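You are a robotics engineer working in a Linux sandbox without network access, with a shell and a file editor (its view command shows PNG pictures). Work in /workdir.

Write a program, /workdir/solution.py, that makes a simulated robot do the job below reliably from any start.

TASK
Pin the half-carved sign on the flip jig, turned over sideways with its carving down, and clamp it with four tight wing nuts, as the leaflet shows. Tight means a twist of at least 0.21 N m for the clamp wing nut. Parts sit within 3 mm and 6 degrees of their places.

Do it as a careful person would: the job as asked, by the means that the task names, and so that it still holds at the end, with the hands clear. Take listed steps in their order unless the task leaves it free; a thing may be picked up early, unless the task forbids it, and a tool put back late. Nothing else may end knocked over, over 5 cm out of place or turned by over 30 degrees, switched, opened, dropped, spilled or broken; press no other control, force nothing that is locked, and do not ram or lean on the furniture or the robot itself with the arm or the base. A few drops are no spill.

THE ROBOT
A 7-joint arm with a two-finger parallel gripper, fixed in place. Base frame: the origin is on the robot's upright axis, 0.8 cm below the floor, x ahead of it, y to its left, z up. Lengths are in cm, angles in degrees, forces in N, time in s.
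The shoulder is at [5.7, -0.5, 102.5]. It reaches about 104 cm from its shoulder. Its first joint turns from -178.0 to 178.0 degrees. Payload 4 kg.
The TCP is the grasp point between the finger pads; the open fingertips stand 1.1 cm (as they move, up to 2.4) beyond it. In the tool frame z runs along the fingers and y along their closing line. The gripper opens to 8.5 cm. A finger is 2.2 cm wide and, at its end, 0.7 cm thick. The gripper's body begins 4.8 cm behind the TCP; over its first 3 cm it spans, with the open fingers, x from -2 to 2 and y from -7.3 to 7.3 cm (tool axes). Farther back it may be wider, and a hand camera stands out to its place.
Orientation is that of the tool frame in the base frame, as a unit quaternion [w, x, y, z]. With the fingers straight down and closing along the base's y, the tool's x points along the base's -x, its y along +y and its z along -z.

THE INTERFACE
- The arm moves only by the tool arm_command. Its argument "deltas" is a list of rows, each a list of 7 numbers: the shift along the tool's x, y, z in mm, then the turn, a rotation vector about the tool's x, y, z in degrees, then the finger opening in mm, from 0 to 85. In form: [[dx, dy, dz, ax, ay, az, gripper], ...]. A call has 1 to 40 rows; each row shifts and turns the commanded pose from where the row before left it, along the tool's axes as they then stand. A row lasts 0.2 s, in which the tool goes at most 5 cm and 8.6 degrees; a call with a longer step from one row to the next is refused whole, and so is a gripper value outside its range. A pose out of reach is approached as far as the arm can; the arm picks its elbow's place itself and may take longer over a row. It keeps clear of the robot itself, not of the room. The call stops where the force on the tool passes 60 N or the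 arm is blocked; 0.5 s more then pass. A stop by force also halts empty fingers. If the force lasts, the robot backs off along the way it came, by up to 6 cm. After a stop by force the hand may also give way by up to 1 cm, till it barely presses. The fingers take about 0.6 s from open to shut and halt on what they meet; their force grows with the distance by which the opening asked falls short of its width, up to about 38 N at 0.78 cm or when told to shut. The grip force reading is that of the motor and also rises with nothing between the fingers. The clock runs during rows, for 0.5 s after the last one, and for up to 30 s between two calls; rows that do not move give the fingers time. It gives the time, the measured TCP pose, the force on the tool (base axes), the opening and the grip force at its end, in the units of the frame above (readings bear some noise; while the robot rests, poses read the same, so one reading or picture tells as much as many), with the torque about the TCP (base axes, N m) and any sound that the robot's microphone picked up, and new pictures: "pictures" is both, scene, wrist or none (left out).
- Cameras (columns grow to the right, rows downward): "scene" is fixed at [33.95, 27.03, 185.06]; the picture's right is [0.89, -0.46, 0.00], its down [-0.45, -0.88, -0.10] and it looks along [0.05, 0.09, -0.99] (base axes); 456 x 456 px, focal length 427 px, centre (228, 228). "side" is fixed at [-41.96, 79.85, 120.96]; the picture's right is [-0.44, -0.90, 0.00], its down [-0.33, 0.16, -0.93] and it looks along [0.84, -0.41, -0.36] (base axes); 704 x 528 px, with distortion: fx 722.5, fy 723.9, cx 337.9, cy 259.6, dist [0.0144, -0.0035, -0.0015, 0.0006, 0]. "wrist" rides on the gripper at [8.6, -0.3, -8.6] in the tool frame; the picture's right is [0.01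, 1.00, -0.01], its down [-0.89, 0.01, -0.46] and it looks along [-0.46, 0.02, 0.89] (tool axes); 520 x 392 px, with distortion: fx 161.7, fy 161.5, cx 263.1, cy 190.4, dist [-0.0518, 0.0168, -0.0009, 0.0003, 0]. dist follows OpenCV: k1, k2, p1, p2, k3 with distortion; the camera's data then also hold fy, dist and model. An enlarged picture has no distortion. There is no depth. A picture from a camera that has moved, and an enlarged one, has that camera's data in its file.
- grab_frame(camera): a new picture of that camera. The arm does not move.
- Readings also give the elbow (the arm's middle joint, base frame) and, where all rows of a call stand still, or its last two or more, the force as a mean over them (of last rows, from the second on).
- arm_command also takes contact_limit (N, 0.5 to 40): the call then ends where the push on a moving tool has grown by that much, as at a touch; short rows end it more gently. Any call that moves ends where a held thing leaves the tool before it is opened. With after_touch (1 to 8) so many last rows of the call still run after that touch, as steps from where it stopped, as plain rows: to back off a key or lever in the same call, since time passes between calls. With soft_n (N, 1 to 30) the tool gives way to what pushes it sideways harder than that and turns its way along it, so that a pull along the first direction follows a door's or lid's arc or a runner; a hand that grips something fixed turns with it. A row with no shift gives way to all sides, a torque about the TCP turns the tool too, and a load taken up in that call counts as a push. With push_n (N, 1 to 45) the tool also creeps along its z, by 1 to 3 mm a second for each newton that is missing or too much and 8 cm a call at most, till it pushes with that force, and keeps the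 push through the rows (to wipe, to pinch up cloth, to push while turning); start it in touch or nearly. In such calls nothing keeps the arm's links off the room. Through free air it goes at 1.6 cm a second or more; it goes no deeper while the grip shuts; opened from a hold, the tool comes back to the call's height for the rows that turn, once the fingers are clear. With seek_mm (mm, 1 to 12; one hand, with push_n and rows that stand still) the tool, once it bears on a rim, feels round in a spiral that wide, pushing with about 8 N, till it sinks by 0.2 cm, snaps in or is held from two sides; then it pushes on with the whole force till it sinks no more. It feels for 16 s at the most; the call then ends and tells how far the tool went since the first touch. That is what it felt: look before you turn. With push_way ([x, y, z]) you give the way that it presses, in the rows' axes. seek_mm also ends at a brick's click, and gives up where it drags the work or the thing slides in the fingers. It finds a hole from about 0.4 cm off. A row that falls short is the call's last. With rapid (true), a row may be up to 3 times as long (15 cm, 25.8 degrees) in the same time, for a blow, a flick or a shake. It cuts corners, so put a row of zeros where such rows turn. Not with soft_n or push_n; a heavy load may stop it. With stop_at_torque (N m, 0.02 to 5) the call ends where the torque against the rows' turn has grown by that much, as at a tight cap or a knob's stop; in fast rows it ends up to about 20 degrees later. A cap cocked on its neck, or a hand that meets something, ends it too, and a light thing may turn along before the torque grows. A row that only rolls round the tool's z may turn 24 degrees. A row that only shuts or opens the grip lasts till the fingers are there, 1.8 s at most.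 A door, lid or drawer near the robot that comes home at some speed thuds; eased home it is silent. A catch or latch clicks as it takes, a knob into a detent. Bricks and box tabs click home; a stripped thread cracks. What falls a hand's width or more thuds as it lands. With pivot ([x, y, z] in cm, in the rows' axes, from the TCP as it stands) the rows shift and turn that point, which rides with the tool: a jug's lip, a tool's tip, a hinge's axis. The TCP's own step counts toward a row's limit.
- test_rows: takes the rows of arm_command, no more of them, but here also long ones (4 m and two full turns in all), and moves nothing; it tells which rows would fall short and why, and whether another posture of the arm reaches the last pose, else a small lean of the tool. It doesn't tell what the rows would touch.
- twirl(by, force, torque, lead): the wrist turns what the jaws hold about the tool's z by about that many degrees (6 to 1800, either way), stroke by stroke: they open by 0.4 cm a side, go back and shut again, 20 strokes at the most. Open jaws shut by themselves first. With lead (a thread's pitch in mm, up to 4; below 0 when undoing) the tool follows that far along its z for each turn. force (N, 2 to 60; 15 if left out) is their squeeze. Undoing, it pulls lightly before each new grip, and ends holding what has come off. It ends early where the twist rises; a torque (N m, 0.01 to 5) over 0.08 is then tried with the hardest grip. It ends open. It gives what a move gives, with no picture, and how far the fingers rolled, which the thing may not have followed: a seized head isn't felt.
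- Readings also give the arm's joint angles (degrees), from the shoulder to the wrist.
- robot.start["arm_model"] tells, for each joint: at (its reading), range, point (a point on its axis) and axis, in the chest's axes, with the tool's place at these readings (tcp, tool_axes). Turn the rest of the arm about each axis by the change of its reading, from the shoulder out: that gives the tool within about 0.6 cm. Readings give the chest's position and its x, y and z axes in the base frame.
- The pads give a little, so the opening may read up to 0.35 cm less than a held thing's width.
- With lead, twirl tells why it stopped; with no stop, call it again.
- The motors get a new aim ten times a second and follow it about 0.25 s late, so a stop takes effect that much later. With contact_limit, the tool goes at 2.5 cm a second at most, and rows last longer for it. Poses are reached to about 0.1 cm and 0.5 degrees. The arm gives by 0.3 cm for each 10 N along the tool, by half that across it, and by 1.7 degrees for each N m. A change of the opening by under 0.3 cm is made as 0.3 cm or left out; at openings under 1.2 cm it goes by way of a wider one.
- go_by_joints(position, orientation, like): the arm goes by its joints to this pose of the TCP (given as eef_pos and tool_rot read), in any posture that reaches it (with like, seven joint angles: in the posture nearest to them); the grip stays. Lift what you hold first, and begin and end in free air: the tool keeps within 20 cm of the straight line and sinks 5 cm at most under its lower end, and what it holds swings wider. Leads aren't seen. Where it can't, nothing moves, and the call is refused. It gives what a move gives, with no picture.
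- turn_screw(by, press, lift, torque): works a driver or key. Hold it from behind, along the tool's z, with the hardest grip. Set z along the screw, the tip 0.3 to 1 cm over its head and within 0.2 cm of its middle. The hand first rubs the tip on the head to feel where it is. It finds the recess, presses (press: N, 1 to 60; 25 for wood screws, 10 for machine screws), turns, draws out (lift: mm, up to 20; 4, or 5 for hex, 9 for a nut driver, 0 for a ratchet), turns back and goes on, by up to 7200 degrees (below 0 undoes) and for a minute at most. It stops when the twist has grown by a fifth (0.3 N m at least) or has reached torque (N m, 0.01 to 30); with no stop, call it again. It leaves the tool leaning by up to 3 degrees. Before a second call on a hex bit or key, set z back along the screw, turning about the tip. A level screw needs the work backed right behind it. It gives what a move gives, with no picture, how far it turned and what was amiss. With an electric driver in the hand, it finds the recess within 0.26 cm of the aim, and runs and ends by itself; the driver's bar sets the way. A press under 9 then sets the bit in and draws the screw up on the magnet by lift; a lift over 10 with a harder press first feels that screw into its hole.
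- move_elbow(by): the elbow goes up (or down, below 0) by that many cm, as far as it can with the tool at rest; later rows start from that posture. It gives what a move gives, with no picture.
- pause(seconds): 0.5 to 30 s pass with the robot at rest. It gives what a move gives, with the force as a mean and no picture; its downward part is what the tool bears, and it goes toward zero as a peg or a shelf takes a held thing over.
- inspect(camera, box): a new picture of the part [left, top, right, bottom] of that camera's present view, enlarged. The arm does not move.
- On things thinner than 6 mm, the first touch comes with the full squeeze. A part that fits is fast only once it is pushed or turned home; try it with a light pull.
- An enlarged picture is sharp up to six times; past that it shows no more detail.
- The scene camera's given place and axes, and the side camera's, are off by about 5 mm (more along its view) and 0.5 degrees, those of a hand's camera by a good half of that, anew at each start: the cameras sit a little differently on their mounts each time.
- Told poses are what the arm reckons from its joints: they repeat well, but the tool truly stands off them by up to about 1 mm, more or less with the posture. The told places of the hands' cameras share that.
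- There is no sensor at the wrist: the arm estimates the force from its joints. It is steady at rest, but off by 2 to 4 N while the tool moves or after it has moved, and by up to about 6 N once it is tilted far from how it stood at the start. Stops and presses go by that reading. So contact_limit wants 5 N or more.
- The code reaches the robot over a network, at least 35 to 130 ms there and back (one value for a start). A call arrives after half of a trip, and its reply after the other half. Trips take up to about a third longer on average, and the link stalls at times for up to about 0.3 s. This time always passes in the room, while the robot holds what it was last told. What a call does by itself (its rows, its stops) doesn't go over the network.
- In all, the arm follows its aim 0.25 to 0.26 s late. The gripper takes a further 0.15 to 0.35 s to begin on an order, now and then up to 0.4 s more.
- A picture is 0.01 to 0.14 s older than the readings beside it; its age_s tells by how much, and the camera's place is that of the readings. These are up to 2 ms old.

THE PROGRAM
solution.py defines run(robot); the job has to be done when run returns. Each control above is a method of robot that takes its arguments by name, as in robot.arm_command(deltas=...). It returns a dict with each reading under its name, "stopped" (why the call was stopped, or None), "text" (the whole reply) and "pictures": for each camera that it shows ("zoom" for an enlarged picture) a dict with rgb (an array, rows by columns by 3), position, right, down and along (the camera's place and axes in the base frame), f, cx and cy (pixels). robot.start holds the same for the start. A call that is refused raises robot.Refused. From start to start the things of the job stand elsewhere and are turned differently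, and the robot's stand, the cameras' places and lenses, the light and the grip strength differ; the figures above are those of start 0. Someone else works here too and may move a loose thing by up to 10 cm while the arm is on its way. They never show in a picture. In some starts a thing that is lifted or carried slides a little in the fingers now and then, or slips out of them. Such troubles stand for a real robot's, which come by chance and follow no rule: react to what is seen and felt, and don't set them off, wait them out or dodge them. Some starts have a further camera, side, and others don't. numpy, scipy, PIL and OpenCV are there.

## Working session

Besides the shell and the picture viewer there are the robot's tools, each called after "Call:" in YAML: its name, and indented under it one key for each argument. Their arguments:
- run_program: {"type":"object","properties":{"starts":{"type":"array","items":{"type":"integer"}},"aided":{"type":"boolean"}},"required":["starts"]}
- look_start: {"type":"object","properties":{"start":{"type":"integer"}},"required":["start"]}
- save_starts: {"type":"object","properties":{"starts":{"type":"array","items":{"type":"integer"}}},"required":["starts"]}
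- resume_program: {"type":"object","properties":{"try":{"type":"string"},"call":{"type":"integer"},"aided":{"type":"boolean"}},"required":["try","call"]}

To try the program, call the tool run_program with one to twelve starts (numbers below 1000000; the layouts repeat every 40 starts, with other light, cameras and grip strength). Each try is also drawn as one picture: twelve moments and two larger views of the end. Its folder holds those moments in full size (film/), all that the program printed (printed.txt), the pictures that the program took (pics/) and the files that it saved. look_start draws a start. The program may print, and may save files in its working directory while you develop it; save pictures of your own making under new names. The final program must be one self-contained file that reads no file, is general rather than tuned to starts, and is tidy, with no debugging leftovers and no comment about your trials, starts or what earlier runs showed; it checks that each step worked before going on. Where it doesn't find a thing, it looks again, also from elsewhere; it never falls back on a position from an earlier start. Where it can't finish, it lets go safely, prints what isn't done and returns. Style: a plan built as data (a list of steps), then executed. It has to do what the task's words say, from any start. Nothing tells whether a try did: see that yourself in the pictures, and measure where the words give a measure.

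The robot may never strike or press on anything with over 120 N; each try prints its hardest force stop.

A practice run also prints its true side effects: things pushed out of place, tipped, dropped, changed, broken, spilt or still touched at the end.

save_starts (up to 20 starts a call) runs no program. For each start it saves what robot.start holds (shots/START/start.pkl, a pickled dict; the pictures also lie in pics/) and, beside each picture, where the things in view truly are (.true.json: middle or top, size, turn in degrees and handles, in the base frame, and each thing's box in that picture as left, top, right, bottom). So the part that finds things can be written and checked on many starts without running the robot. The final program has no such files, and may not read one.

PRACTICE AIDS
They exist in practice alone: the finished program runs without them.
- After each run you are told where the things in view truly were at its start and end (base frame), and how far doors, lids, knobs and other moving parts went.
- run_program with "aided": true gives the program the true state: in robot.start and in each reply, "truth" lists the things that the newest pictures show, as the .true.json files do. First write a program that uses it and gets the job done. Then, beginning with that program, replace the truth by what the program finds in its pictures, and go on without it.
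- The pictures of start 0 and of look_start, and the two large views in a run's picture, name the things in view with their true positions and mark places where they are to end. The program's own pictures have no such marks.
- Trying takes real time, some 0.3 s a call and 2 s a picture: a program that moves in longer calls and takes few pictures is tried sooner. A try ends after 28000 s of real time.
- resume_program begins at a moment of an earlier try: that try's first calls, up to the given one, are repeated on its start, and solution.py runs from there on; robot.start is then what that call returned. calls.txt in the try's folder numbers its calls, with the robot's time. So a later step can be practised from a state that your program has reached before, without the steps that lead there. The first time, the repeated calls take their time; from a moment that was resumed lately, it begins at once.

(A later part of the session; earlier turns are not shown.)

```bash
cd /workdir && cat src/70_sign.py src/75_clamps.py
```

```text
# ---------------------------------------------------------------- the sign

def sign_seat(jig):
    return jig.place(SIGN_HALF[2] * Z) @ turn(Y, 180)


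def sign_grasps(scale):
    """Tool poses, in the sign's frame, that hold a corner by its faces where it will overhang the jig's riser."""
    grasps = []
    for x, y, up, slant in product((1, -1), (1, -1), (1, -1), (45, 35, 55, 65, 25, 75)):
        inward = -toward(90 - slant) * (x, y, 0)
        edge = RISER_HALF_WIDTH * scale + 0.35 + PAD_HALF_WIDTH * abs(inward[1])
        tcp = np.array([x * edge, y * 5.2 * scale, 0]) - fingertip(1.2) * inward
        grasps.append((abs(slant - 47) / 15, frame(np.column_stack([np.cross(up * Z, inward), up * Z, inward]), tcp)))
    return grasps


def levered(bench, pose, pitch, tipped=0.0):
    """The tool pose and the opening with which a hand that points down by pitch pinches the sign, while the sign
    is tipped up over its far batten. Pose is the flat grasp of the lying sign; tipped by pitch, it is flat again."""
    thickness, ahead, askew = 2 * SIGN_HALF[2] * bench.scale, pose[:3, 2], np.radians(pitch - tipped)
    hinge, under = np.cross(Z, ahead), pose[:3, 3] - thickness / 2 * Z
    width = (thickness + fingertip(thickness) * np.sin(askew)) / np.cos(askew)
    far = max((corner - under) @ ahead for corner in bench.stand.corners if corner[2] > bench.stand.middle[2])
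    pinch = turn(hinge, pitch - tipped, under) @ shift((width - thickness) / 2 * Z) @ pose
    return turn(hinge, tipped, under + far * ahead) @ pinch, width


def backed(pose):
    return pose @ shift(-3.5 * Z)


def stoop_path(bench, pose):
    """Poses that lead from high up, with the fingers down, to above a more level pose.
    On that way a held sign clears the bench, and its weight doesn't twist it in the fingers."""
    arm = bench.arm
    top = frame((swing(pose[:3, 2], -Z) @ pose)[:3, :3], arm.shoulder + 54 * toward(heading(pose[:3, 3] - arm.shoulder)))
    path = [between(top, pose, share) for share in np.linspace(0, 1, 7)]
    return [arm.drawn_in(shift((bench.safe_height - 18.5 * way[2, 2] - way[2, 3]) * Z) @ way) for way in path]


def path_cost(arm, path):
    """How awkward a path is at its worst; None if the arm can't follow it."""
    postures = []
    for posture in map(arm.posture, path):
        if posture is None or postures and np.abs(posture[0] - postures[-1][0]).max() > 70:
            return None
        postures.append(posture)
    return max(cost for _, cost in postures)


def straighten_up(bench):
    arm = bench.arm
    if arm.pose[2, 2] > -0.85:
        top, *path = stoop_path(bench, arm.aim)
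        arm.step(top, 2.5, 6, path[::-1])


def stoop_to(bench, pose):
    top, *path = stoop_path(bench, pose)
    straighten_up(bench)
    bench.arm.travel(top, top[2, 3] - 8)
    bench.arm.move(pose, 2.5, 6, path)


def stance_at_stand(bench, pose):
    """The cost and the least pitch of the hand with which the sign can be taken or laid down in this flat grasp."""
    for pitch in (6, 12, 18, 26, 34):
        pinch, width = levered(bench, pose, pitch)
        if effort(bench, pinch, width + 1, 0.25, 0.3, bench.sign) is None:
            continue
        flat = levered(bench, pose, pitch, pitch)[0]
        costs = [path_cost(bench.arm, [pinch, end, *stoop_path(bench, end)[::-1]]) for end in (backed(pinch), flat)]
        if None not in costs and bench.clearance(hand_at(backed(pinch), width + 1), bench.sign, 0.3) > 0.25:
            return max(costs) + (pitch / 15) ** 2, pitch
    return np.inf, None


def stance_at_jig(bench, pose):
    """The cost and the least height over its seat at which the sign can be let go from this grasp."""
    cost = path_cost(bench.arm, [pose, backed(pose), *stoop_path(bench, pose)[::-1]])
    for lift in np.linspace(0.1, (PIN_LENGTH - PIN_DEPTH) * bench.scale - 0.7, 6) if cost is not None else ():
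        if all(bench.clearance(hand_at(shift(lift * Z) @ way, 2.2), bench.sign, 0.3) > 0.2 for way in (pose, backed(pose))):
            return cost + lift ** 2, lift
    return np.inf, None


def plan_sign(bench):
    """How to take the sign from its battens: the grasp and, if it isn't to go to the jig in that grasp,
    the pose in which to lay it back on the battens so that a better one can follow."""
    sign, grasps = bench.sign, sign_grasps(bench.scale)

    def lying(angle):
        return frame((turn(Z, angle) @ sign.pose)[:3, :3], [*bench.stand.origin[:2], sign.origin[2]]) if angle else sign.pose

    @lru_cache(maxsize=None)
    def at_stand(k, angle):
        return stance_at_stand(bench, lying(angle) @ grasps[k][1])[0]

    @lru_cache(maxsize=None)
    def to_jig(angle):
        return cheapest(at_jig, lambda k: (at_stand(k, angle), k))

    at_jig = [(cost + stance_at_jig(bench, sign_seat(bench.jig) @ grasp)[0], k) for k, (cost, grasp) in enumerate(grasps)]
    if min(at_jig)[0] == np.inf:
        raise Trouble("there is no room to bring the sign to the jig")

    def price(option):
        k, angle = option
        if not angle or at_stand(k, angle) == np.inf:
            return None if angle else (0, option)
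        then = np.mean([min(to_jig((angle + off) % 360)[0], 30) for off in (-15, 0, 15)])
        return at_stand(k, angle) + then - min(at_jig)[0], option

    options = [(to_jig(0)[0], (to_jig(0)[1], 0))]
    options += [(7 + cost + at_stand(k, 0) + min(at_jig)[0], (k, angle))
                for (k, (cost, _)), angle in product(enumerate(grasps), range(15, 360, 15))]
    _, best = cheapest(options, price)
    if best is None:
        raise Trouble("there is no room to take hold of the sign")
    return grasps[best[0]][1], lying(best[1]) if best[1] else None


def sign_views(bench, points, margin=1.5):
    return [bench.arm.look(camera, points, margin) for camera in (bench.arm.scene, bench.arm.wrist)]


def measure_sign(bench):
    """Measure the sign, and the stand that it lies on, with both cameras."""
    sign = bench.sign
    views = sign_views(bench, np.vstack([sign.corners, bench.stand.corners]), 3)
    guesses = [sign.at(frame((turn(Z, yaw) @ sign.pose)[:3, :3], sign.origin)) for yaw in (0, -6, 6)]
    sign = best_of(fit_around(guess, views, slack(0.5, 0.3, 0.1, 3), 2) for guess in guesses)
    if rate(sign, views, SIGN.drawn) < SURE[SIGN]:
        raise Trouble("the sign is not where it was seen")
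    for view in views:
        view.screens += [sign, bench.jig]
    room, height = slack(1, 0, 0, 5), sign.corners[:, 2].min() - bench.level
    shapes = [stand_shape(height, *sizes) for sizes in product((1, 0.945, 1.055), repeat=2)]
    rough = [fit(Thing(shapes[0], standing([*(sign.origin[:2] + offset), bench.level], yaw)), views, room, 0.7)
             for offset in product((-2, 0, 2), repeat=2) for yaw in range(0, 180, 12)]
    guesses = [bench.stand, *sorted(rough, key=lambda thing: -thing.score)[:6]]
    stand = best_of(fit(Thing(shape, guess.pose), views, room, 0.5) for shape in shapes for guess in guesses)
    bench.sign, bench.stand = sign, fit_around(stand, views, room, 1)


def approach_sign(bench):
    """Bring the hand before the corner by which the sign is to be taken; give that plan."""
    arm = bench.arm
    for _ in range(4):
        grasp, turned = plan_sign(bench)
        pose = bench.sign.pose @ grasp
        pitch = stance_at_stand(bench, pose)[1]
        pinch, width = levered(bench, pose, pitch)
        above = shift(5 * Z) @ backed(pinch)
        arm.grip(width + 1)
        DEBUG('plan', pitch, turned is None, arm.miss(above), norm(turn_vector(arm.pose, above)))
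        if arm.miss(above) < 6 and norm(turn_vector(arm.pose, above)) < 35:
            arm.move(above, 1.5, 4)
            return pose, pitch, turned
        stoop_to(bench, above)
        measure_sign(bench)
        CHECK(bench.sign, bench.stand)
    raise Trouble("the sign can't be measured well enough")


def take_sign(bench):
    """Lift the sign off its battens; give the pose in which it has to be laid back there, if any."""
    arm = bench.arm
    pose, pitch, turned = approach_sign(bench)
    pinch = levered(bench, pose, pitch)[0]
    for goal in (backed(pinch), pinch):
        if not arm.reach(goal):
            arm.step(backed(arm.aim))
            raise Trouble("the hand met something on its way to the sign")
    arm.grip(0)
    DEBUG('pinch', arm.opening, levered(bench, pose, pitch)[1])
    bench.held, bench.sign = bench.sign.at(inv(pose) @ bench.sign.pose), None
    path = [levered(bench, pose, pitch, share * pitch)[0] for share in (0.33, 0.66, 1)]
    arm.move(shift(3 * Z) @ path[-1], 0.5, via=path)
    check_grip(bench, SIGN)
    return turned


def look_at_sign(bench):
    """Measure how the sign lies in the fingers, and where the jig stands, with both cameras."""
    arm, jig = bench.arm, bench.jig.at(bench.jig.pose)
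    check_grip(bench, SIGN)
    sign = bench.held.at(arm.pose @ bench.held.pose)
    over_jig = norm((sign.origin - jig.origin)[:2]) < 8
    views = sign_views(bench, np.vstack([sign.corners, jig.corners]) if over_jig else sign.corners)
    views[1].camera = own = Camera("wrist", arm.wrist.lens, slack(0.15, 0.15, 0.3, 0.3))
    own.fix = arm.wrist.fix
    room, pads = slack(0.5, 0.2, 1, 3), apply(arm.pose, 1.4 * Z)
    found = fit(sign, views, room, 0.35)
    if not plain(found):
        found = best_of([found] + [fit_around(sign.at(turn(Z, angle, pads) @ sign.pose), views, room, 0.8)
                                   for angle in range(-24, 25, 4)])
    if over_jig:
        jig_views = [copy(view) for view in views]
        for view in jig_views:
            view.screens = [*view.screens, found]
        jig = fit_around(jig, jig_views[:1], slack(0.3, 0, 0, 1), 0.6)
        adjust([(found, view) for view in views] + [(jig, view) for view in jig_views],
               {found: room, jig: slack(0.3, 0, 0, 1), own: own.doubt}, 0.2)
        DEBUG('jig', [rate(jig, [v]) for v in jig_views], jig.origin - bench.jig.origin)
        if rate(jig, jig_views) < SURE[JIG] - 0.2:
            raise Trouble("the jig is not where it was")
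        bench.move_jig(jig)
    else:
        adjust([(found, view) for view in views], {found: room, own: own.doubt}, 0.2)
    DEBUG('sign', [rate(found, [v]) for v in views], 'moved', (found.origin - sign.origin) @ arm.pose[:3, :3], turn_vector(sign.pose, found.pose), 'cam', own.fix[:3, 3] - arm.wrist.fix[:3, 3], turn_vector(arm.wrist.fix, own.fix))
    if rate(found, views) < SURE[SIGN] - 0.15:
        raise Trouble("the sign doesn't lie in the fingers as it should")
    bench.held = found.at(inv(arm.pose) @ found.pose)


def release_sign(bench, opening):
    arm = bench.arm
    arm.grip(opening)
    bench.held = None
    arm.step(backed(arm.aim), stride=0.6)
    straighten_up(bench)


def rest_sign(bench, place):
    """Lay the sign back on its battens, in about this pose."""
    arm = bench.arm

    def price(angle):
        lying = place @ turn(Z, angle)
        pose = lying @ inv(bench.held.pose)
        pose = swing(pose[:3, 1], Z * np.sign(pose[2, 1]), pose[:3, 3]) @ pose
        pose[2, 3] = lying[2, 3]
        cost, pitch = stance_at_stand(bench, pose)
        return cost, (lying, pose, pitch)

    _, best = cheapest([(abs(angle) / 2, angle) for angle in range(-180, 180, 5)], price)
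    if best is None:
        raise Trouble("there is no room to lay the sign down")
    lying, pose, pitch = best
    path = [levered(bench, pose, pitch, share * pitch)[0] for share in (1, 0.66, 0.33)]
    stoop_to(bench, shift(2 * Z) @ path[0])
    check_grip(bench, SIGN)
    pinch, width = levered(bench, pose, pitch)
    arm.step(pinch, 0.4, via=path)
    DEBUG('down', arm.opening, width, arm.force)
    bench.sign = bench.held.at(lying)
    release_sign(bench, width + 1)


def thread_sign(bench):
    """Lower the held sign onto the pins and let go of it."""
    arm, pin_tops = bench.arm, (PIN_LENGTH - PIN_DEPTH) * bench.scale
    stoop_to(bench, shift((pin_tops + 1.5) * Z) @ sign_seat(bench.jig) @ inv(bench.held.pose))
    for seek in (0, 2, 3):
        for height in (0.8, 0.3, 0.25):
            look_at_sign(bench)
            pose = sign_seat(bench.jig) @ inv(bench.held.pose)
            arm.settle(shift((pin_tops + height) * Z) @ pose, bench.held.to_base([(*hole, 0) for hole in HOLES]))
        lift = stance_at_jig(bench, pose)[1] or pin_tops - 0.7
        if seek:
            arm.press(6, seek=seek)
        DEBUG('lift', lift, seek)
        if arm.reach(shift((pose[2, 3] + lift - arm.aim[2, 3]) * Z) @ arm.aim, 0.12):
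            bench.fitted[SIGN] = bench.held.at(sign_seat(bench.jig))
            return release_sign(bench, 2.2)
        arm.step(shift((pose[2, 3] + pin_tops + 1.5 - arm.aim[2, 3]) * Z) @ arm.aim, 0.4)
    raise Trouble("the sign doesn't go onto the pins")


def fit_sign(bench):
    """Turn the sign over, put it on the pins and press it down."""
    for _ in range(4):
        if SIGN in bench.fitted:
            return check_sign(bench)
        turned = take_sign(bench)
        look_at_sign(bench)
        CHECK(bench.held.at(bench.arm.pose @ bench.held.pose))
        if turned is None:
            thread_sign(bench)
        else:
            rest_sign(bench, turned)
    raise Trouble("the sign could not be got into a good grip")


def check_sign(bench):
    """See that the sign is on the pins with its arrow the right way, and feel that it lies on the jig."""
    sign = bench.fitted[SIGN]
    view = view_from(bench, sign.origin + 8 * Z, [heading(bench.arm.pose[:3, 0])], 9, but=sign)
    seen = fit_around(sign, [view], slack(0.5, 1, 1, 2), 1.5)
    DEBUG('on jig', seen.score, rate(seen, [view], SIGN.drawn), seen.origin - sign.origin)
    if rate(seen, [view], SIGN.drawn) < 0.5 or norm((seen.origin - sign.origin)[:2]) > 1.2:
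        raise Trouble("the sign doesn't lie on the pins as it should")
    proud = press_home(bench, bench.jig.to_base(2 * SIGN_HALF[2] * Z), PIN_LENGTH - PIN_DEPTH)
    DEBUG('proud', proud)
    if abs(proud) > 0.3:
        raise Trouble("the sign doesn't lie flat on the jig")


# ---------------------------------------------------------------- clamps

def clamp_yaw(stud):
    """The turn against the jig that points a clamp's long toe at the sign."""
    return 180 if stud[1] > 0 else 0


def clamp_seat(jig, stud):
    """Where a clamp belongs, with a hair of play to the sign."""
    return jig.place((*stud, 0)) @ turn(Z, clamp_yaw(stud)) @ shift(-0.06 * Y)


def clamp_is_true(bench, stud, across, angle):
    """Measure a clamp against the jig; tell whether it is within so many cm and degrees of its seat."""
    clamp = bench.fitted[CLAMP, stud]
    view = view_from(bench, clamp.middle, [heading(bench.arm.pose[:3, 0])], clamp.radius + 1, but=clamp)
    seen = fit_around(clamp, [view], slack(0.4, 0.02, 0.5, 5), 1.2)
    del bench.fitted[CLAMP, stud]
    if seen.score < SURE[CLAMP]:
        raise Trouble("a clamp doesn't lie flat over its stud")
    view.screens = []
    bench.loose.append(seen)
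    try:
        off = inv(clamp_seat(look_at_jig(bench, seen.origin), stud)) @ seen.pose
    finally:
        bench.fitted[CLAMP, stud] = bench.loose.pop()
    DEBUG('clamp', seen.score, off[:3, 3], turn_vector(np.eye(4), off))
    return norm(off[:2, 3]) < across and abs(heading(off[:3, 0])) < angle


def set_clamp(bench, stud):
    """Bring the held clamp, which is over its stud, to its seat and let go of it."""
    seat = clamp_seat(bench.jig, stud)
    pose = bench.arm.leaned(seat @ inv(bench.held.pose), seat[:3, 3])
    lift = 0.1 + seat[2, 3] - bench.held.at(pose @ bench.held.pose).corners[:, 2].min()
    bench.arm.settle(shift(lift * Z) @ pose, [bench.held.origin])
    bench.fitted[CLAMP, stud] = bench.held.at(seat)
    let_go(bench)


def thread_clamp(bench, stud):
    """Fetch a clamp and lower it over a stud, a little back from the sign."""
    arm, mouth = bench.arm, np.array([*stud, STUD_HEIGHT]) + 0.45 * np.sign(stud[1]) * Y
    go(bench, shift(2 * Z) @ fetch(bench, CLAMP, [bench.jig.place(mouth) @ turn(Z, clamp_yaw(stud))]))
    for seek in (0, 2, 3):
        pose = line_up(bench, mouth, clamp_yaw(stud))
        if seek:
            arm.press(8, seek=seek)
        floor = pose[2, 3] - STUD_HEIGHT * bench.scale
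        arm.reach(shift((floor + 0.3 - arm.aim[2, 3]) * Z) @ arm.aim, 0.2)
        if arm.pose[2, 3] < floor + 0.7:
            return
        DEBUG('clamp stuck', seek, arm.pose[2, 3] - floor)
        arm.move(shift(2 * Z) @ pose, 0.6)
    raise Trouble("a clamp doesn't go over its stud")


def fit_clamp(bench, stud):
    """Put a clamp over a stud, with its long toe on the sign."""
    if (CLAMP, stud) not in bench.fitted:
        thread_clamp(bench, stud)
        set_clamp(bench, stud)
    for _ in range(3):
        if clamp_is_true(bench, stud, 0.16, 3):
            return
        clamp = bench.fitted.pop((CLAMP, stud))
        bench.loose.append(clamp)
        grasp(bench, clamp)
        set_clamp(bench, stud)
    raise Trouble("a clamp doesn't stay in its place")
```

```bash
cd /workdir && cat src/80_nuts.py src/90_plan.py exp/devbase.py build.py tools/lab.py tools/g.sh tools/calls.sh tools/notes.sh tools/ed.py
```

```text
# ---------------------------------------------------------------- wing nuts

TIGHT = 0.52  # N m as read; this leaves room for the reading's error over the 0.21 N m that are asked
CLEAR_OF_WINGS = 4.2  # the opening at which the fingers can turn round a nut
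WING_PLAY = 20  # degrees by which the wings lag behind the fingers that turn them


def roll(angle, rows, sink=0.0):
    """Rows that roll the tool clockwise, as seen from behind, while it sinks along its axis."""
    return [[0, 0, sink / rows, 0, 0, angle / rows]] * rows


def is_on_thread(arm):
    """Pull lightly at the nut that the hand bears on; tell whether it holds."""
    start = arm.pose[2, 3]
    for _ in range(8):
        arm.command([[0, 0, -0.15, 0, 0, 0]] + roll(0, 2))
        if arm.force[2] < -5 or arm.pose[2, 3] > start + 0.2:
            break
    DEBUG('freedom', _, arm.pose[2, 3] - start, arm.force[2])
    holding = arm.force[2] < -5 or arm.pose[2, 3] < start + 0.2
    arm.command([[0, 0, 0.2 * holding, 0, 0, 0]])
    return holding


def start_nut(bench, stud):
    """Set a nut on a stud and give it its first turn."""
    arm, mouth = bench.arm, (*stud, STUD_HEIGHT)
    seats = [bench.jig.place(mouth) @ turn(Z, yaw) for yaw in range(0, 360, 15)]
    go(bench, shift(2 * Z) @ fetch(bench, NUT, seats, wound=110))
    for _ in range(3):
        pose = line_up(bench, mouth)
        arm.press(5)
        arm.command(arm.steering(pose, 5) + roll(240, 20), push_n=5, pivot=bench.held.origin.tolist(), stop_at_torque=0.5)
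        DEBUG('started', arm.pose[:3, 3] - pose[:3, 3])
        if is_on_thread(arm):
            break
        arm.step(shift(2 * Z) @ arm.aim, 0.3)
        go(bench, shift(2 * Z) @ pose)
    else:
        raise Trouble("a nut doesn't take its thread")
    check_grip(bench, NUT)
    nut = arm.pose @ bench.held.pose
    bench.fitted[NUT, stud] = bench.held.at(standing([*bench.jig.to_base(mouth)[:2], nut[2, 3]], heading(nut[:3, 0])))
    arm.grip(CLEAR_OF_WINGS)
    bench.held = None


def fork(arm, nut, over, wound=75):
    """The tool pose that has a nut's wings between the pads and the fingertips so many cm over its foot,
    with the arm's last joint wound to about this angle."""
    tips = nut.to_base(over * Z)
    poses = [arm.leaned(hand_down(tips + fingertip(1.4) * Z, heading(nut.pose[:3, 0]) - WING_PLAY + half), tips + 0.3 * Z)
             for half in (0, 180)]
    return min(poses, key=lambda pose: abs(arm.posture(pose)[0][6] - wound) if arm.posture(pose) else np.inf)


def follow_nut(bench, nut):
    """Note how far the hand has turned a nut on."""
    turned = (heading(nut.pose[:3, 0]) - heading(bench.arm.pose[:3, 0]) - WING_PLAY - 5) % 180 + 5
    over_seat = nut.origin[2] - bench.jig.to_base(CLAMP_HEIGHT * Z)[2]
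    nut.pose = shift(-min(PITCH * nut.scale * turned / 360, over_seat) * Z) @ nut.pose @ turn(Z, -turned)


def tighten(bench, nut):
    """Grip a nut hard and turn it on in small steps, bearing on it so that the jig stays put.
    Tell whether it got tight."""
    arm = bench.arm
    pose = arm.leaned(hand_down(fork(arm, nut, 0.55)[:3, 3], heading(arm.pose[:3, 0]) + 14), nut.to_base(0.85 * Z))
    arm.step(pose)
    arm.settle(pose, [fingertip(1.4) * Z])
    arm.grip(0)
    twists, tight = [0.0], False
    while not tight and len(twists) < (20 if np.mean(twists[-3:]) > 0.22 else 7) and arm.miss(pose) < 0.6:
        arm.command(arm.steering(pose, 10) + roll(3, 1) + roll(0, 2), push_n=10)
        twists.append(arm.torque[2])
        tight = np.mean(twists[-2:]) > TIGHT
    DEBUG('twists', twists, arm.opening, arm.pose[:3, 3] - pose[:3, 3])
    nut.pose = standing(nut.origin, heading(arm.pose[:3, 0]) + WING_PLAY)
    arm.command(roll(-6, 1) + arm.steering(pose, 2), push_n=2)
    return tight


def wind_nut(bench, stud):
    """Run a nut down in half turns, with its wings loosely between the fingers, and tighten it."""
    arm, nut = bench.arm, bench.fitted[NUT, stud]
    if arm.miss(fork(arm, nut, 0.6)) > 2:
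        arm.grip(CLEAR_OF_WINGS)
        go(bench, fork(arm, nut, 0.6))
    for stroke in range(16):
        pose = fork(arm, nut, 0.6)
        back = (heading(pose[:3, 0]) - heading(arm.pose[:3, 0]) + 45) % 360 - 45
        arm.command([[0] * 6 + [CLEAR_OF_WINGS]] + roll(-back, int(abs(back) / 13) + 1))
        arm.step(pose)
        stopped = arm.command([[0] * 6 + [1.5 * nut.scale]] + roll(180, 15, PITCH * nut.scale / 2), stop_at_torque=0.3)
        follow_nut(bench, nut)
        if (stopped or arm.miss(pose) > 0.5) and tighten(bench, nut):
            DEBUG('tight', stroke, nut.origin[2] - bench.jig.to_base(CLAMP_HEIGHT * Z)[2])
            return let_go(bench)
    raise Trouble("a nut doesn't get tight")


def look_at_nut(bench, stud):
    """Measure the nut on a stud; tell how far it is over its clamp."""
    nut, seat = bench.fitted.pop((NUT, stud)), bench.jig.to_base((*stud, CLAMP_HEIGHT))
    view = view_from(bench, nut.middle, [heading(bench.arm.pose[:3, 0])], nut.radius + 1, out=3)
    guesses = [nut.at(standing(seat + up * Z, yaw)) for up in (0, 0.25, 0.5, 0.75) for yaw in range(0, 180, 20)]
    seen = best_of(fit(guess, [view], slack(0.03, 0.3, 0, 10), 0.2) for guess in guesses)
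    DEBUG('nut', seen.score, seen.origin - seat); CHECK(seen)
    if seen.score < SURE[NUT]:
        raise Trouble("there is no nut on a stud")
    bench.fitted[NUT, stud] = seen
    return seen.origin[2] - seat[2]


def free_clamp(bench, stud):
    """Undo a nut by a part of a turn and set the clamp under it right."""
    arm, nut = bench.arm, bench.fitted[NUT, stud]
    arm.grip(CLEAR_OF_WINGS)
    go(bench, fork(arm, nut, 0.55, wound=-60))
    arm.grip(0)
    arm.command(arm.steering(arm.pose, 8) + roll(-20, 6) + roll(-100, 10), push_n=8)
    arm.press(2, arm.pose)
    let_go(bench)
    del bench.fitted[NUT, stud]
    try:
        fit_clamp(bench, stud)
    finally:
        bench.fitted[NUT, stud] = nut


def fit_nut(bench, stud):
    """Screw a wing nut down tight on a clamp."""
    if (NUT, stud) in bench.fitted:
        look_at_nut(bench, stud)
    else:
        start_nut(bench, stud)
    wind_nut(bench, stud)
    if look_at_nut(bench, stud) > 0.3:
        raise Trouble("a nut has jammed short of its clamp")
    if not clamp_is_true(bench, stud, 0.27, 5):
        free_clamp(bench, stud)
        raise Trouble("a clamp had shifted under its nut")
# ---------------------------------------------------------------- the plan

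Step = namedtuple("Step", "name action arguments")

PLAN = ([Step("find the things", survey, ()), Step("bring the jig within reach", bring_jig_in_reach, ())]
        + [Step(f"put in pin {k}", fit_pin, (hole,)) for k, hole in enumerate(HOLES, 1)]
        + [Step("turn the sign over onto the pins", fit_sign, ())]
        + [Step(f"put on clamp {k}", fit_clamp, (stud,)) for k, stud in enumerate(STUDS, 1)]
        + [Step(f"screw down nut {k}", fit_nut, (stud,)) for k, stud in enumerate(STUDS, 1)])

ATTEMPTS = 5


def free_hand(bench):
    """Lift the hand clear of the work and put down what it holds."""
    arm = bench.arm
    if bench.held and arm.opening < 0.25:
        bench.held = None
    if not bench.held:
        arm.grip(min(arm.opening + 1, 8.5))
    arm.step(arm.raised(arm.pose, arm.pose[2, 3] + 3), 0.5)
    if bench.held and bench.held.shape is SIGN:
        rest_sign(bench, shift((bench.stand.corners[:, 2].max() - bench.level + SIGN_HALF[2] * bench.scale) * Z)
                  @ bench.stand.pose)
    elif bench.held:
        lay_down(bench)
    straighten_up(bench)
    arm.rise(bench.safe_height + 4)


def carry_out(bench, step):
    """Try a step; after trouble, free the hand, look over the bench and try again. Tell whether it was done."""
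    for attempt in range(ATTEMPTS):
        try:
            if attempt:
                free_hand(bench)
            if attempt and step.action is not survey:
                survey_again(bench)
            step.action(bench, *step.arguments)
            checkpoint(bench, step.name)
            return True
        except (Trouble, bench.arm.robot.Refused) as trouble:
            print(f"{step.name}: {trouble}")
            DEBUG('TROUBLE', str(trouble)); checkpoint(bench, 'trouble')
    return False


def run(robot):
    robot = Spy(robot)
    bench = Bench(Arm(robot))
    left = list(PLAN)
    RESUME(bench, left)
    while left and carry_out(bench, left[0]):
        del left[0]
    try:
        free_hand(bench)
    except (Trouble, robot.Refused) as trouble:
        print(f"clearing the hand: {trouble}")
    report(bench, PIN, SIGN, CLAMP, NUT, camera='wrist')
    print("Not done: " + ", ".join(step.name for step in left) if left else "The sign is pinned and clamped.")
import time, pickle, os, sys
SPY=[]
def DEBUG(*a): SPY[0].note("#",*[np.round(x,2) if isinstance(x,(list,float,np.ndarray)) else x for x in a])
np.set_printoptions(precision=3, suppress=True, linewidth=200)
class Spy:
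    def __init__(s,robot):
        SPY.append(s); s.r=robot; s.start=robot.start; s.Refused=robot.Refused; s.n=0; s.t0=time.time(); s.truth=robot.start.get('truth'); s.log=open('log.txt','w'); s.last=robot.start
        s.start=dict(robot.start); s.start['pictures']=dict(s.start.get('pictures',{}))
        for c in ('scene','wrist'):
            if c not in s.start['pictures']: s.start['pictures'][c]=robot.grab_frame(camera=c)['pictures'][c]; s.n+=1
        s.rec=open('rec.pkl','wb'); s.save('start',{},s.start)
    def save(s,name,kw,r):
        if isinstance(r,dict):
            r=dict(r); r['pictures']={c:{**p,'rgb':cv2.imencode('.jpg',p['rgb'],[cv2.IMWRITE_JPEG_QUALITY,97,cv2.IMWRITE_JPEG_SAMPLING_FACTOR,cv2.IMWRITE_JPEG_SAMPLING_FACTOR_444])[1]} for c,p in r.get('pictures',{}).items()}
        pickle.dump((s.n,name,kw,r),s.rec); s.rec.flush()
    def note(s,*a):
        print(f'[{s.n}]',*a,file=s.log,flush=True)
    def tag(s,*a): s.save('tag',{},a)
    def __getattr__(s,name):
        def call(**kw):
            s.n+=1
            try: r=getattr(s.r,name)(**kw)
            except s.Refused as e:
                s.note('REFUSED',name,e); s.save(name,kw,str(e)); raise
            if r.get('truth'): s.truth=r['truth']
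            s.save(name,kw,r)
            if 'eef_pos' in r:
                s.last=r
                o={k:v for k,v in kw.items() if k not in('deltas','position','orientation','like')}
                x={k:v for k,v in r.items() if k not in('text','truth','pictures','chest position','chest axes','elbow','tool_rot','stopped','clock','eef_pos','ft_force','ft_torque','width','finger_force','joint angles','mean force') and not k.startswith(('joints allow','stopped'))}
                s.note('   .',name[:3],len(kw.get('deltas',())),o or '',f"t={r['clock']}/{time.time()-s.t0:.0f}",r['eef_pos'],'F',r['ft_force'],'M',r['ft_torque'],'w',r['width'],'q',[round(q) for q in r['joint angles']],(r['stopped'] or '')[:70],x or '')
            return r
        return call
    def alltruth(s):
        out=[]
        for c in s.start['pictures']:
            for th in s.grab_frame(camera=c)['truth']:
                if not any(o['name']==th['name'] and o['centre']==th['centre'] for o in out): out.append(th)
        return out
NAMES={JIG:'flip jig',SIGN:'half-carved sign',BOARD:'clamp board',CLAMP:'toe clamp',NUT:'clamp wing nut',PIN:'dowel pin',LEAFLET:'leaflet'}
def versus(t,T):
    c=[x for x in T or () if x['name']==NAMES.get(t.shape,'batten board')]
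    s=f"{NAMES.get(t.shape,'?').split()[-1]} sc={t.score:.2f} tilt={t.tilt:.1f}"
    if c:
        x=min(c,key=lambda x:norm(t.middle-x['centre'])); s+=f"/{x['tilt']} ERR {(t.middle-x['centre']).round(2)} {wrap(heading(t.pose[:3,0])-x['yaw']):.0f}"
    else: s+=f" m={t.middle.round(2)} yaw={heading(t.pose[:3,0]):.1f}"
    return s
SHAPES=dict(JIG=JIG,SIGN=SIGN,BOARD=BOARD,CLAMP=CLAMP,NUT=NUT,PIN=PIN,LEAFLET=LEAFLET)
def dump(x):
    if isinstance(x,Shape): return ('S',next((k for k,v in SHAPES.items() if v is x),None) or [s.tolist() for s in x.solids])
    if isinstance(x,Thing): return ('T',dump(x.shape),x.pose.tolist(),float(x.scale),float(x.score))
    if isinstance(x,np.ndarray): return ('A',x.tolist())
    if isinstance(x,dict): return ('D',[(dump(k),dump(v)) for k,v in x.items()])
    if isinstance(x,(list,tuple,set)): return (type(x).__name__,[dump(v) for v in x])
    return ('V',x.item() if isinstance(x,np.generic) else x)
def load(x):
    k=x[0]
    if k=='S': return SHAPES[x[1]] if isinstance(x[1],str) else Shape(x[1],step=2.0)
    if k=='T': t=Thing(load(x[1]),np.array(x[2]),x[3]); t.score=x[4]; return t
    if k=='A': return np.array(x[1])
    if k=='D': return {load(a):load(b) for a,b in x[1]}
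    if k=='V': return x[1]
    return dict(list=list,tuple=tuple,set=set)[k](load(v) for v in x[1])
def checkpoint(b,name=''):
    a=b.arm; SPY[0].tag('state',dump(({k:v for k,v in vars(b).items() if k not in('arm','first_chart')},a.scene.fix,a.wrist.fix,a.asked_opening))); SPY[0].note('# STATE',name)
def restore(b,st):
    a=b.arm; d,a.scene.fix,a.wrist.fix,a.asked_opening=load(st); vars(b).update(d)
def CHECK(*things):
    for t in things: SPY[0].note('# CHECK',versus(t,SPY[0].truth))
def report(b,*shapes,camera='scene'):
    r=SPY[0]
    if r.truth is None: return
    T=r.grab_frame(camera=camera)['truth']; J=[t for t in T if t['name']=='flip jig']
    P=inv(standing([*J[0]['centre'][:2],J[0]['foot_top_z'][0]+JIG_HEIGHT*b.scale],heading(b.jig.pose[:3,0]))) if J else inv(b.jig.pose)
    for t in T:
        p=apply(P,t['centre'])/b.scale
        if t['name'] in [NAMES[s] for s in shapes] and (abs(p[0])<9 and abs(p[1])<14): r.note('# TRUE',t['name'].split()[-1],p.round(2) if t not in J else (t['centre']-b.jig.middle).round(2),round(wrap(t['yaw']-heading(b.jig.pose[:3,0]))),t['tilt'],{k:v for k,v in t.items() if k not in('name','centre','yaw','tilt','size','foot_top_z','box')} or '')
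def RESUME(b,left):
    if 'STATE' in globals():
        restore(b,STATE); n=globals().get('SKIP') or 2+len(b.fitted); del left[:n]
    if 'HOOK' in globals(): HOOK(b,left)
import glob,sys
sys.path.append('/workdir/tools')
src=''.join(open(f).read() for f in sorted(glob.glob('/workdir/src/*.py')))
open('/workdir/core.py','w').write(src)
extra=''
for f in sys.argv[1:]:
    if ':' in f:
        from rec import records
        run,n=f.split(':'); extra+='STATE='+repr([r[3][1] for r in records(run) if r[1]=='tag' and r[3][0]=='state' and r[0]<=int(n)][-1])+'\n'
    else: extra+=open(f).read()+'\n'
open('/workdir/solution.py','w').write(src.rstrip('\n')+'\n'+('\n\n'+extra if extra else ''))
import sys,os,time; sys.path[:0]=['/workdir','/workdir/tools']
import glob
exec(''.join(open(f).read() for f in sorted(glob.glob('/workdir/src/*.py'))))
from rec import records,dec,shots,start as rstart,truths
from mont import mont
np.set_printoptions(precision=3, suppress=True, linewidth=200)
class Fake:
    def __init__(s,st): s.start=st
class Lab:
    def __init__(s,name):
        s.R=records(name); s.S=shots(s.R); s.arm=Arm(Fake(rstart(s.R))); T=truths(s.R); s.T=T[0] if T else None
        for sh in s.S:
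            sh['view']=View(getattr(s.arm,sh['cam']),sh['pic'],[Thing((hand_shape if sh['cam']=='scene' else fingers_shape)(round(sh['opening'],1)),sh['pose'])]); sh['view'].rgb=sh['pic']['rgb']
    def g(s,n): return [t for t in s.T if t['name']==n]
    def views(s,tag,cam=None): return [sh['view'] for sh in s.S if sh['tag']==tag and cam in (None,sh['cam'])]
    @property
    def scale(s): return s.g('flip jig')[0]['size'][1]/28
    def jig(s):
        J=s.g('flip jig')[0]; return Thing(JIG,standing([*J['centre'][:2],J['foot_top_z'][0]+JIG_HEIGHT*s.scale],J['yaw']),s.scale)
def draw(view,things,k=2,col=(0,255,0),crop=None):
    im=cv2.resize(view.rgb[:,:,::-1],None,fx=k,fy=k,interpolation=cv2.INTER_CUBIC)
    for t in things:
        ch=view.visible(t)
        for p in view.project(t.edges(ch)[0]): cv2.circle(im,tuple(np.round(((p+.5)*k-.5)*16).astype(int)),14,col,-1,cv2.LINE_AA,4)
    if crop:
        c=((view.project(things[0].middle)+.5)*k).astype(int); im=cv2.getRectSubPix(im,(crop,crop),tuple(map(float,c)))
    return im
def desc(t): return f"o={t.origin} yaw={heading(t.pose[:3,0]):.1f} tilt={t.tilt:.1f} s={t.scale:.3f} sc={t.score:.2f}"
def fixd(c): return f"{c.fix[:3,3]} {Rotation.from_matrix(c.fix[:3,:3]).as_rotvec(degrees=True)}"
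def calib(L):
    j=L.jig(); V=L.views('jigw'); w=L.arm.wrist
    P=L.views('pads')[0]; sh=[s for s in L.S if s['tag']=='pads'][0]; P.screens=[]
    pads=Thing(pads_shape(6.025),sh['pose']); res=[]
    for a,b in product((-.4,0,.4),repeat=2):
        w.fix=shift((a,b,0)); adjust([(pads,P)],{w:w.doubt},.25); res.append((rate(pads,[P]),w.fix))
    w.fix=max(res,key=lambda r:r[0])[1]
    for k in range(3): adjust([(j,v) for v in V]+[(pads,P)],{j:slack(1,1,0.1,2,.0001),w:w.doubt},.4 if k<2 else .2)
    W=L.views('jig'); js=best_of([fit(j.at(shift((a,b,0))@j.pose),W,slack(1,1,1,2),.6) for a,b in product((-1,0,1),repeat=2)])
    L.arm.scene.fix=inv(W[0].told)@j.pose@inv(js.pose)@W[0].told
    L.J=j; return j
def guess(L,t):
    sh={'toe clamp':CLAMP,'clamp wing nut':NUT,'dowel pin':PIN}[t['name']]
    th=Thing(sh,standing(np.zeros(3),t['yaw']),L.scale); th.pose=shift(t['centre']-th.middle)@th.pose; return th
_d=open('/workdir/exp/devbase.py').read(); exec(_d[_d.index('NAMES='):])
class Replay:
    """moves are replayed in order; inspects take the nearest recorded box before the next move"""
    class Refused(Exception): pass
    def __init__(s,name):
        s.R=[r for r in records(name)]; s.T=(truths(s.R) or [None])[0]; s.R=[r for r in s.R if r[1] not in('tag','grab_frame')]; s.start=rstart(s.R); s.i=1; s.n=0
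    def inspect(s,camera,box):
        j=s.i; c=[]
        while j<len(s.R) and s.R[j][1] in('inspect','test_rows'):
            if s.R[j][2].get('camera')==camera: c.append(s.R[j])
            j+=1
        r=min(c,key=lambda r:np.abs(np.array(r[2]['box'])-box).sum()); s.n=r[0]
        return {'pictures':{'zoom':dec(r[3]['pictures']['zoom'])}}
    def __getattr__(s,name):
        def call(**kw):
            while s.R[s.i][1]!=name: s.i+=1
            r=s.R[s.i]; s.i+=1; s.n=r[0]
            if isinstance(r[3],str): raise s.Refused(r[3])
            return r[3]
        return call
_vi=View.__init__
def _vinit(s,c,p,*a): _vi(s,c,p,*a); s.rgb=p['rgb']
View.__init__=_vinit
def DEBUG(*a): print('#',*a)
def truebench(st):
    import pickle
    from truth import truth
    T=truth(st); T2=truth(st+40 if st<40 else st-40); g=lambda n:[t for t in T if t['name']==n] or [t for t in T2 if t['name']==n]
    b=Bench(Arm(Fake(pickle.load(open(f'/workdir/shots/{st}/start.pkl','rb')))))
    J=g('flip jig')[0]; s=b.scale=J['size'][1]/28; b.level=J['foot_top_z'][0]
    b.jig=Thing(JIG,standing([*J['centre'][:2],b.level+JIG_HEIGHT*s],J['yaw']),s)
    def mk(sh,t,sc=s,dy=0):
        th=Thing(sh,standing(np.zeros(3),t['yaw']+dy),sc); th.pose=shift(t['centre']-th.middle)@th.pose; return th
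    b.board=mk(BOARD,g('clamp board')[0]) if g('clamp board') else None; b.sign=mk(SIGN,g('half-carved sign')[0])
    b.stand=mk(stand_shape(5.7),g('batten board')[0],1) if g('batten board') else Thing(stand_shape(5.7), standing([*b.sign.origin[:2], b.level], heading(b.sign.origin) - 120))
    if g('leaflet'): b.leaflet=mk(LEAFLET,g('leaflet')[0],1)
    b.loose=[mk(CLAMP,t,s,180) for t in g('toe clamp')]+[mk(NUT,t) for t in g('clamp wing nut')]
    return b
class Run:
    """a recorded run: bench at a checkpoint, views by call number, truths"""
    def __init__(s,name,n=10**6):
        s.R=records(name); s.a=Arm(Fake(rstart(s.R))); s.b=Bench(s.a); s.state(n)
    def state(s,n):
        st=[r[3][1] for r in s.R if r[1]=='tag' and r[3][0]=='state']; ns=[r[0] for r in s.R if r[1]=='tag' and r[3][0]=='state']
        restore(s.b,([x for x,k in zip(st,ns) if k<=n] or st[:1])[-1]); return s.b
    def view(s,n,screens=()):
        s.a.read([r[3] for r in s.R if r[0]<=n and isinstance(r[3],dict) and 'eef_pos' in r[3]][-1])
        r=[r for r in s.R if r[0]==n and r[1]=='inspect'][0]; c=r[2]['camera']
        return View(getattr(s.a,c),dec(r[3]['pictures']['zoom']),[Thing((fingers_shape if c=='wrist' else hand_shape)(round(s.a.opening,1)),s.a.pose),*screens])
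    def true(s,name,n=10**6):
        for r in s.R[::-1]:
            if r[0]<=n and isinstance(r[3],dict):
                c=[t for t in r[3].get('truth') or () if t['name']==name]
                if c: return c
p=$1; shift; for d in "$@"; do echo -n "${d#runs/}: "; grep -E "# ($p)" $d/log.txt | sed 's/  */ /g; s/# //; s/\[ /[/g; s/ \]/]/g; s/0\.\([0-9]\)/.\1/g' | cut -c1-140 | tr '\n' ';'; echo; done
awk -v a=$2 -v b=$3 '{n=substr($1,2)+0; if(n>=a&&n<=b)print}' runs/$1/log.txt | sed "s/  */ /g; s/ q \[[^]]*\]//; s/t=\([0-9]*\)[0-9./]*/t\1/; s/ \. / /; s/[,']//g; s/{stops so far[^}]*}//; s/contact_limit: /cl/; s/ push_way: \[[^]]*\]//; s/stopped in row/!/" | cut -c1-${4:-150}
for d in "$@"; do echo "== $d"; grep "#" runs/$d/log.txt | sed 's/ cam .*//; s/  */ /g; s/# //; s/\[ /[/g; s/ \]/]/g' | cut -c1-130 | tr '\n' ';'; echo; done
def sub(p,*pairs):
    p='/workdir/'+p; s=open(p).read()
    for a,b in zip(pairs[::2],pairs[1::2]):
        assert s.count(a)==1,(s.count(a),a); s=s.replace(a,b)
    open(p,'w').write(s)
def between(p,a,b,new):
    p='/workdir/'+p; s=open(p).read(); assert s.count(a)==1,(s.count(a),a); i=s.index(a); j=s.index(b,i+len(a)) if b else len(s)
    open(p,'w').write(s[:i]+new+s[j:])
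```

```bash
cd /workdir && ls runs | tail -14; cat runs/027_start1/printed.txt | head -20; bash tools/g.sh "TROUBLE|STATE" runs/027_start1 runs/027_start4 runs/027_start44; df -h /workdir | tail -1; nproc
```

```text
026_start2
026_start7
027_start1
027_start10
027_start17
027_start3
027_start4
027_start44
027_start47
027_start50
027_start52
027_start56
027_start7
027_start9
put in pin 1: the arm was stopped (stopped in row 9: the held thing left the tool; the commanded pose is now the measured one)
put in pin 2: the arm fell short of a pose
put in pin 2: the arm fell short of a pose
put in pin 2: a part is no longer where it was measured
turn the sign over onto the pins: the arm fell short of a pose
turn the sign over onto the pins: the arm fell short of a pose
turn the sign over onto the pins: the arm fell short of a pose
turn the sign over onto the pins: the arm fell short of a pose
turn the sign over onto the pins: the arm fell short of a pose
Not done: turn the sign over onto the pins, put on clamp 1, put on clamp 2, put on clamp 3, put on clamp 4, screw down nut 1, screw down nut 2, screw down nut 3, screw down nut 4
027_start1: [30] STATE find the things;[30] STATE bring the jig within reach;[66] TROUBLE the arm was stopped (stopped in row 9: the held thing left the tool; the commanded pose is now the measured one);[66] STATE trouble;[200] STATE put in pin 1;[222] TROUBLE the arm fell short of a pose;[222] STATE trouble;[226] TROUBLE the arm fell short of a pose;[226] STATE trouble;[297] TROUBLE a part is no longer where it was measured;[297] STATE trouble;[429] STATE put in pin 2;[436] TROUBLE the arm fell short of a pose;[436] STATE trouble;[458] TROUBLE the arm fell short of a pose;[458] STATE trouble;[480] TROUBLE the arm fell short of a pose;[480] STATE trouble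;[500] TROUBLE the arm fell short of a pose;[500] STATE trouble;[522] TROUBLE the arm fell short of a pose;[522] STATE trouble;
027_start4: [29] STATE find the things;[29] STATE bring the jig within reach;[96] STATE put in pin 1;[136] STATE put in pin 2;[187] STATE turn the sign over onto the pins;[242] STATE put on clamp 1;[274] STATE put on clamp 2;[306] STATE put on clamp 3;[312] TROUBLE the arm fell short of a pose;[312] STATE trouble;[361] STATE put on clamp 4;[395] TROUBLE a part is not where it was seen;[395] STATE trouble;[555] STATE screw down nut 1;[636] STATE screw down nut 2;[717] STATE screw down nut 3;[789] TROUBLE a part is not where it was seen;[789] STATE trouble;[870] TROUBLE a part is not where it was seen;[870] STATE trouble;[951] TROUBLE a part is not where it was seen;[951] STATE trouble;[1032] TROUBLE a part is not where it was seen;[1032] STATE trouble;[1113] TROUBLE a part is not where it was seen;[1113] STATE trouble;
027_start44: [29] STATE find the things;[29] STATE bring the jig within reach;[89] STATE put in pin 1;[134] STATE put in pin 2;[190] STATE turn the sign over onto the pins;[244] STATE put on clamp 1;[275] STATE put on clamp 2;[311] STATE put on clamp 3;[317] TROUBLE the arm fell short of a pose;[317] STATE trouble;[365] STATE put on clamp 4;[454] STATE screw down nut 1;[573] STATE screw down nut 2;[654] STATE screw down nut 3;[767] STATE screw down nut 4;
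/dev/vda        252G  3.7G   78G   5% /
2
```

```bash
cd /workdir && for r in "027_start1 217 226" "027_start1 430 436" "027_start1 453 458" "027_start4 307 312" "027_start44 312 317"; do set -- $r; echo == $r; awk -v a=$2 -v b=$3 '{n=substr($1,2)+0; if(n>=a&&n<=b)print}' runs/$1/log.txt | sed "s/  */ /g; s/ M \[[^]]*\]//; s/[,']//g" | cut -c1-230; done
```

```text
== 027_start1 217 226
[217] . arm 2 t=279.4/305 [63.1 27.36 78.85] F [-2.2 -0.1 6.6] w 0.59 q [24 81 -50 20 57 105 22] 
[218] . arm 5 t=281.1/307 [63.09 27.31 81.01] F [-0.4 0.7 -1.5] w 0.59 q [25 80 -50 18 57 107 23] 
[219] . arm 4 t=282.8/309 [62.01 26.69 90.94] F [-0.8 0.8 0.2] w 0.59 q [27 73 -48 12 55 116 28] 
[220] . arm 15 t=284.2/311 [62.12 26.54 90.9] F [-0.6 0.8 -0.1] w 0.59 q [28 75 -26 5 34 119 28] {out of reach approached as far as the arm can: row 2 (row 2: joint 6 at its end (1 is at the shoulder); short by 0.1 cm and 5.0 degr
[221] . arm 14 t=285.2/312 [62.03 26.45 90.87] F [-0.4 1.0 1.0] w 0.59 q [28 74 -16 7 25 118 26] {out of reach approached as far as the arm can: row 1 (row 1: joint 6 at its end (1 is at the shoulder); short by 0.1 cm and 6.0 degr
[222] . arm 14 t=286.4/313 [62.03 26.46 90.91] F [0.3 0.2 -0.1] w 0.59 q [29 73 -2 7 10 118 26] {out of reach approached as far as the arm can: row 1 (row 1: joint 6 at its end (1 is at the shoulder); short by 0.2 cm and 5.0 degre
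[222] # TROUBLE the arm fell short of a pose
[222] # STATE trouble
[223] . arm 7 t=288.4/314 [60.98 25.79 93.96] F [0.4 0.3 -1.1] w 0.59 q [29 68 -2 13 10 116 26] 
[224] . arm 14 t=289.6/316 [61.04 25.65 93.58] F [0.6 0.1 -0.4] w 0.59 q [29 68 8 12 -1 117 21] {out of reach approached as far as the arm can: row 2 (row 2: joint 6 at its end (1 is at the shoulder); short by 0.4 cm and 7.0 degre
[225] . arm 13 t=290.7/317 [61.06 25.51 93.3] F [1.7 -0.4 0.5] w 0.59 q [27 70 7 10 -2 119 15] {out of reach approached as far as the arm can: row 2 (row 2: joint 6 at its end (1 is at the shoulder); short by 0.4 cm and 7.0 degree
[226] . arm 12 t=291.7/317 [61.17 25.27 92.93] F [0.9 -0.1 0.1] w 0.59 q [26 69 6 12 -4 118 5] {out of reach approached as far as the arm can: row 2 (row 2: joint 6 at its end (1 is at the shoulder); short by 0.3 cm and 3.0 degree
[226] # TROUBLE the arm fell short of a pose
[226] # STATE trouble
== 027_start1 430 436
[430] . arm 2 t=555.1/595 [32.95 33.52 88.3] F [0.8 0.9 -0.1] w 2.79 q [58 27 10 104 -6 49 -46] 
[430] # plan 12 False 23.21 148.53
[431] . arm 5 t=556.9/596 [32.99 33.51 101.46] F [1.1 0.6 -0.9] w 2.79 q [58 18 10 90 -3 72 -48] 
[432] . arm 7 t=559.0/597 [33.01 33.52 101.47] F [0.5 0.2 -0.4] w 2.79 q [50 18 -1 90 0 72 2] 
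[433] . arm 13 t=562.2/598 [14.26 53.37 109.5] F [0.8 0.0 -0.6] w 2.79 q [72 34 -21 52 11 95 51] 
[434] . arm 22 t=567.0/600 [13.18 46.56 98.31] F [-1.0 0.0 0.9] w 2.79 q [88 30 -34 136 106 77 -67] {out of reach approached as far as the arm can: "row 16 (row 16: the arm would meet the robots body; short by 0.8 cm and 2.0 degre
[435] . arm 5 t=567.9/601 [13.22 46.55 98.16] F [-1.3 0.0 1.3] w 2.79 q [89 31 -34 136 106 78 -67] {out of reach approached as far as the arm can: "row 1 (row 1: the arm would meet the robots body; short by 2.1 cm and 2.0 degrees)
[436] . arm 5 t=568.7/601 [13.22 46.55 98.15] F [-1.3 0.1 1.1] w 2.79 q [89 31 -34 136 106 78 -67] {out of reach approached as far as the arm can: "row 1 (row 1: the arm would meet the robots body; short by 2.2 cm and 2.0 degrees)
[436] # TROUBLE the arm fell short of a pose
[436] # STATE trouble
== 027_start1 453 458
[453] . arm 4 t=594.4/626 [23.72 -25.27 114.46] F [0.8 0.2 -1.2] w 2.79 q [-40 -1 14 90 0 92 0] 
[454] . go_ 0 t=600.6/629 [14.22 53.4 114.42] F [1.7 -0.1 -0.6] w 2.79 q [83 34 5 41 -3 105 59] 
[455] . arm 2 t=601.7/630 [14.32 53.33 109.57] F [1.4 0.5 -0.7] w 2.79 q [83 33 4 53 -2 95 59] 
[456] . arm 22 t=607.5/633 [13.2 46.48 98.19] F [0.0 0.7 0.5] w 2.79 q [88 31 -35 136 106 78 -67] {out of reach approached as far as the arm can: "row 16 (row 16: the arm would meet the robots body; short by 0.7 cm and 2.0 degrees
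[457] . arm 5 t=608.3/633 [13.23 46.47 98.18] F [0.0 0.6 0.5] w 2.79 q [88 31 -35 136 106 78 -67] {out of reach approached as far as the arm can: "row 1 (row 1: the arm would meet the robots body; short by 2.2 cm and 2.0 degrees)"
[458] . arm 5 t=609.1/634 [13.23 46.47 98.19] F [-0.1 0.6 0.6] w 2.79 q [88 31 -35 136 106 78 -67] {out of reach approached as far as the arm can: "row 1 (row 1: the arm would meet the robots body; short by 2.2 cm and 2.0 degrees)
[458] # TROUBLE the arm fell short of a pose
[458] # STATE trouble
== 027_start4 307 312
[307] . arm 2 t=447.1/473 [47.89 48.02 89.39] F [-1.3 2.9 0.3] w 7.04 q [35 57 -39 51 32 80 151] 
[308] . arm 1 t=447.9/474 [47.8 47.98 91.35] F [-1.6 1.7 2.5] w 7.04 q [35 56 -39 50 32 82 152] 
[309] . arm 17 t=451.9/475 [47.84 47.96 91.33] F [-1.1 2.0 0.2] w 7.04 q [44 52 -11 50 9 78 23] 
[310] . arm 25 t=457.3/478 [69.41 24.22 91.29] F [-1.3 3.3 1.3] w 7.04 q [7 71 -78 35 71 98 176] {out of reach approached as far as the arm can: row 21 (row 21: joint 7 at its end (1 is at the shoulder); short by 1.2 cm and 5.0 de
[311] . arm 5 t=458.4/479 [69.49 24.11 91.3] F [-2.4 2.6 1.7] w 7.04 q [7 74 -89 34 81 101 175] {out of reach approached as far as the arm can: row 1 (row 1: joint 7 at its end (1 is at the shoulder); short by 1.3 cm and 6.0 degre
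[312] . arm 5 t=459.2/479 [69.61 24.04 91.32] F [-3.0 2.9 0.5] w 7.04 q [7 76 -98 34 89 104 176] {out of reach approached as far as the arm can: row 1 (row 1: joint 7 at its end (1 is at the shoulder); short by 1.4 cm and 6.0 degr
[312] # TROUBLE the arm fell short of a pose
[312] # STATE trouble
== 027_start44 312 317
[312] . arm 2 t=437.7/433 [47.74 48.13 89.5] F [-0.2 -0.6 -0.2] w 7.05 q [36 57 -38 51 32 80 151] 
[313] . arm 1 t=438.4/433 [47.68 48.16 91.31] F [-0.4 0.2 -0.8] w 7.05 q [36 56 -38 49 31 82 152] 
[314] . arm 17 t=442.4/435 [47.66 48.16 91.35] F [-0.6 0.3 -0.1] w 7.05 q [45 52 -11 50 9 79 24] 
[315] . arm 25 t=447.9/438 [69.28 24.36 91.31] F [-0.4 0.4 0.2] w 7.05 q [7 72 -82 35 74 99 175] {out of reach approached as far as the arm can: row 21 (row 21: joint 7 at its end (1 is at the shoulder); short by 1.3 cm and 6.0 de
[316] . arm 5 t=448.9/438 [69.4 24.2 91.29] F [-0.8 0.9 0.4] w 7.05 q [7 75 -94 35 86 103 176] {out of reach approached as far as the arm can: row 1 (row 1: joint 7 at its end (1 is at the shoulder); short by 1.3 cm and 6.0 degree
[317] . arm 5 t=449.7/439 [69.48 24.13 91.27] F [-0.8 0.9 0.5] w 7.05 q [7 77 -102 34 93 106 176] {out of reach approached as far as the arm can: row 1 (row 1: joint 7 at its end (1 is at the shoulder); short by 1.4 cm and 6.0 deg
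[317] # TROUBLE the arm fell short of a pose
[317] # STATE trouble
```

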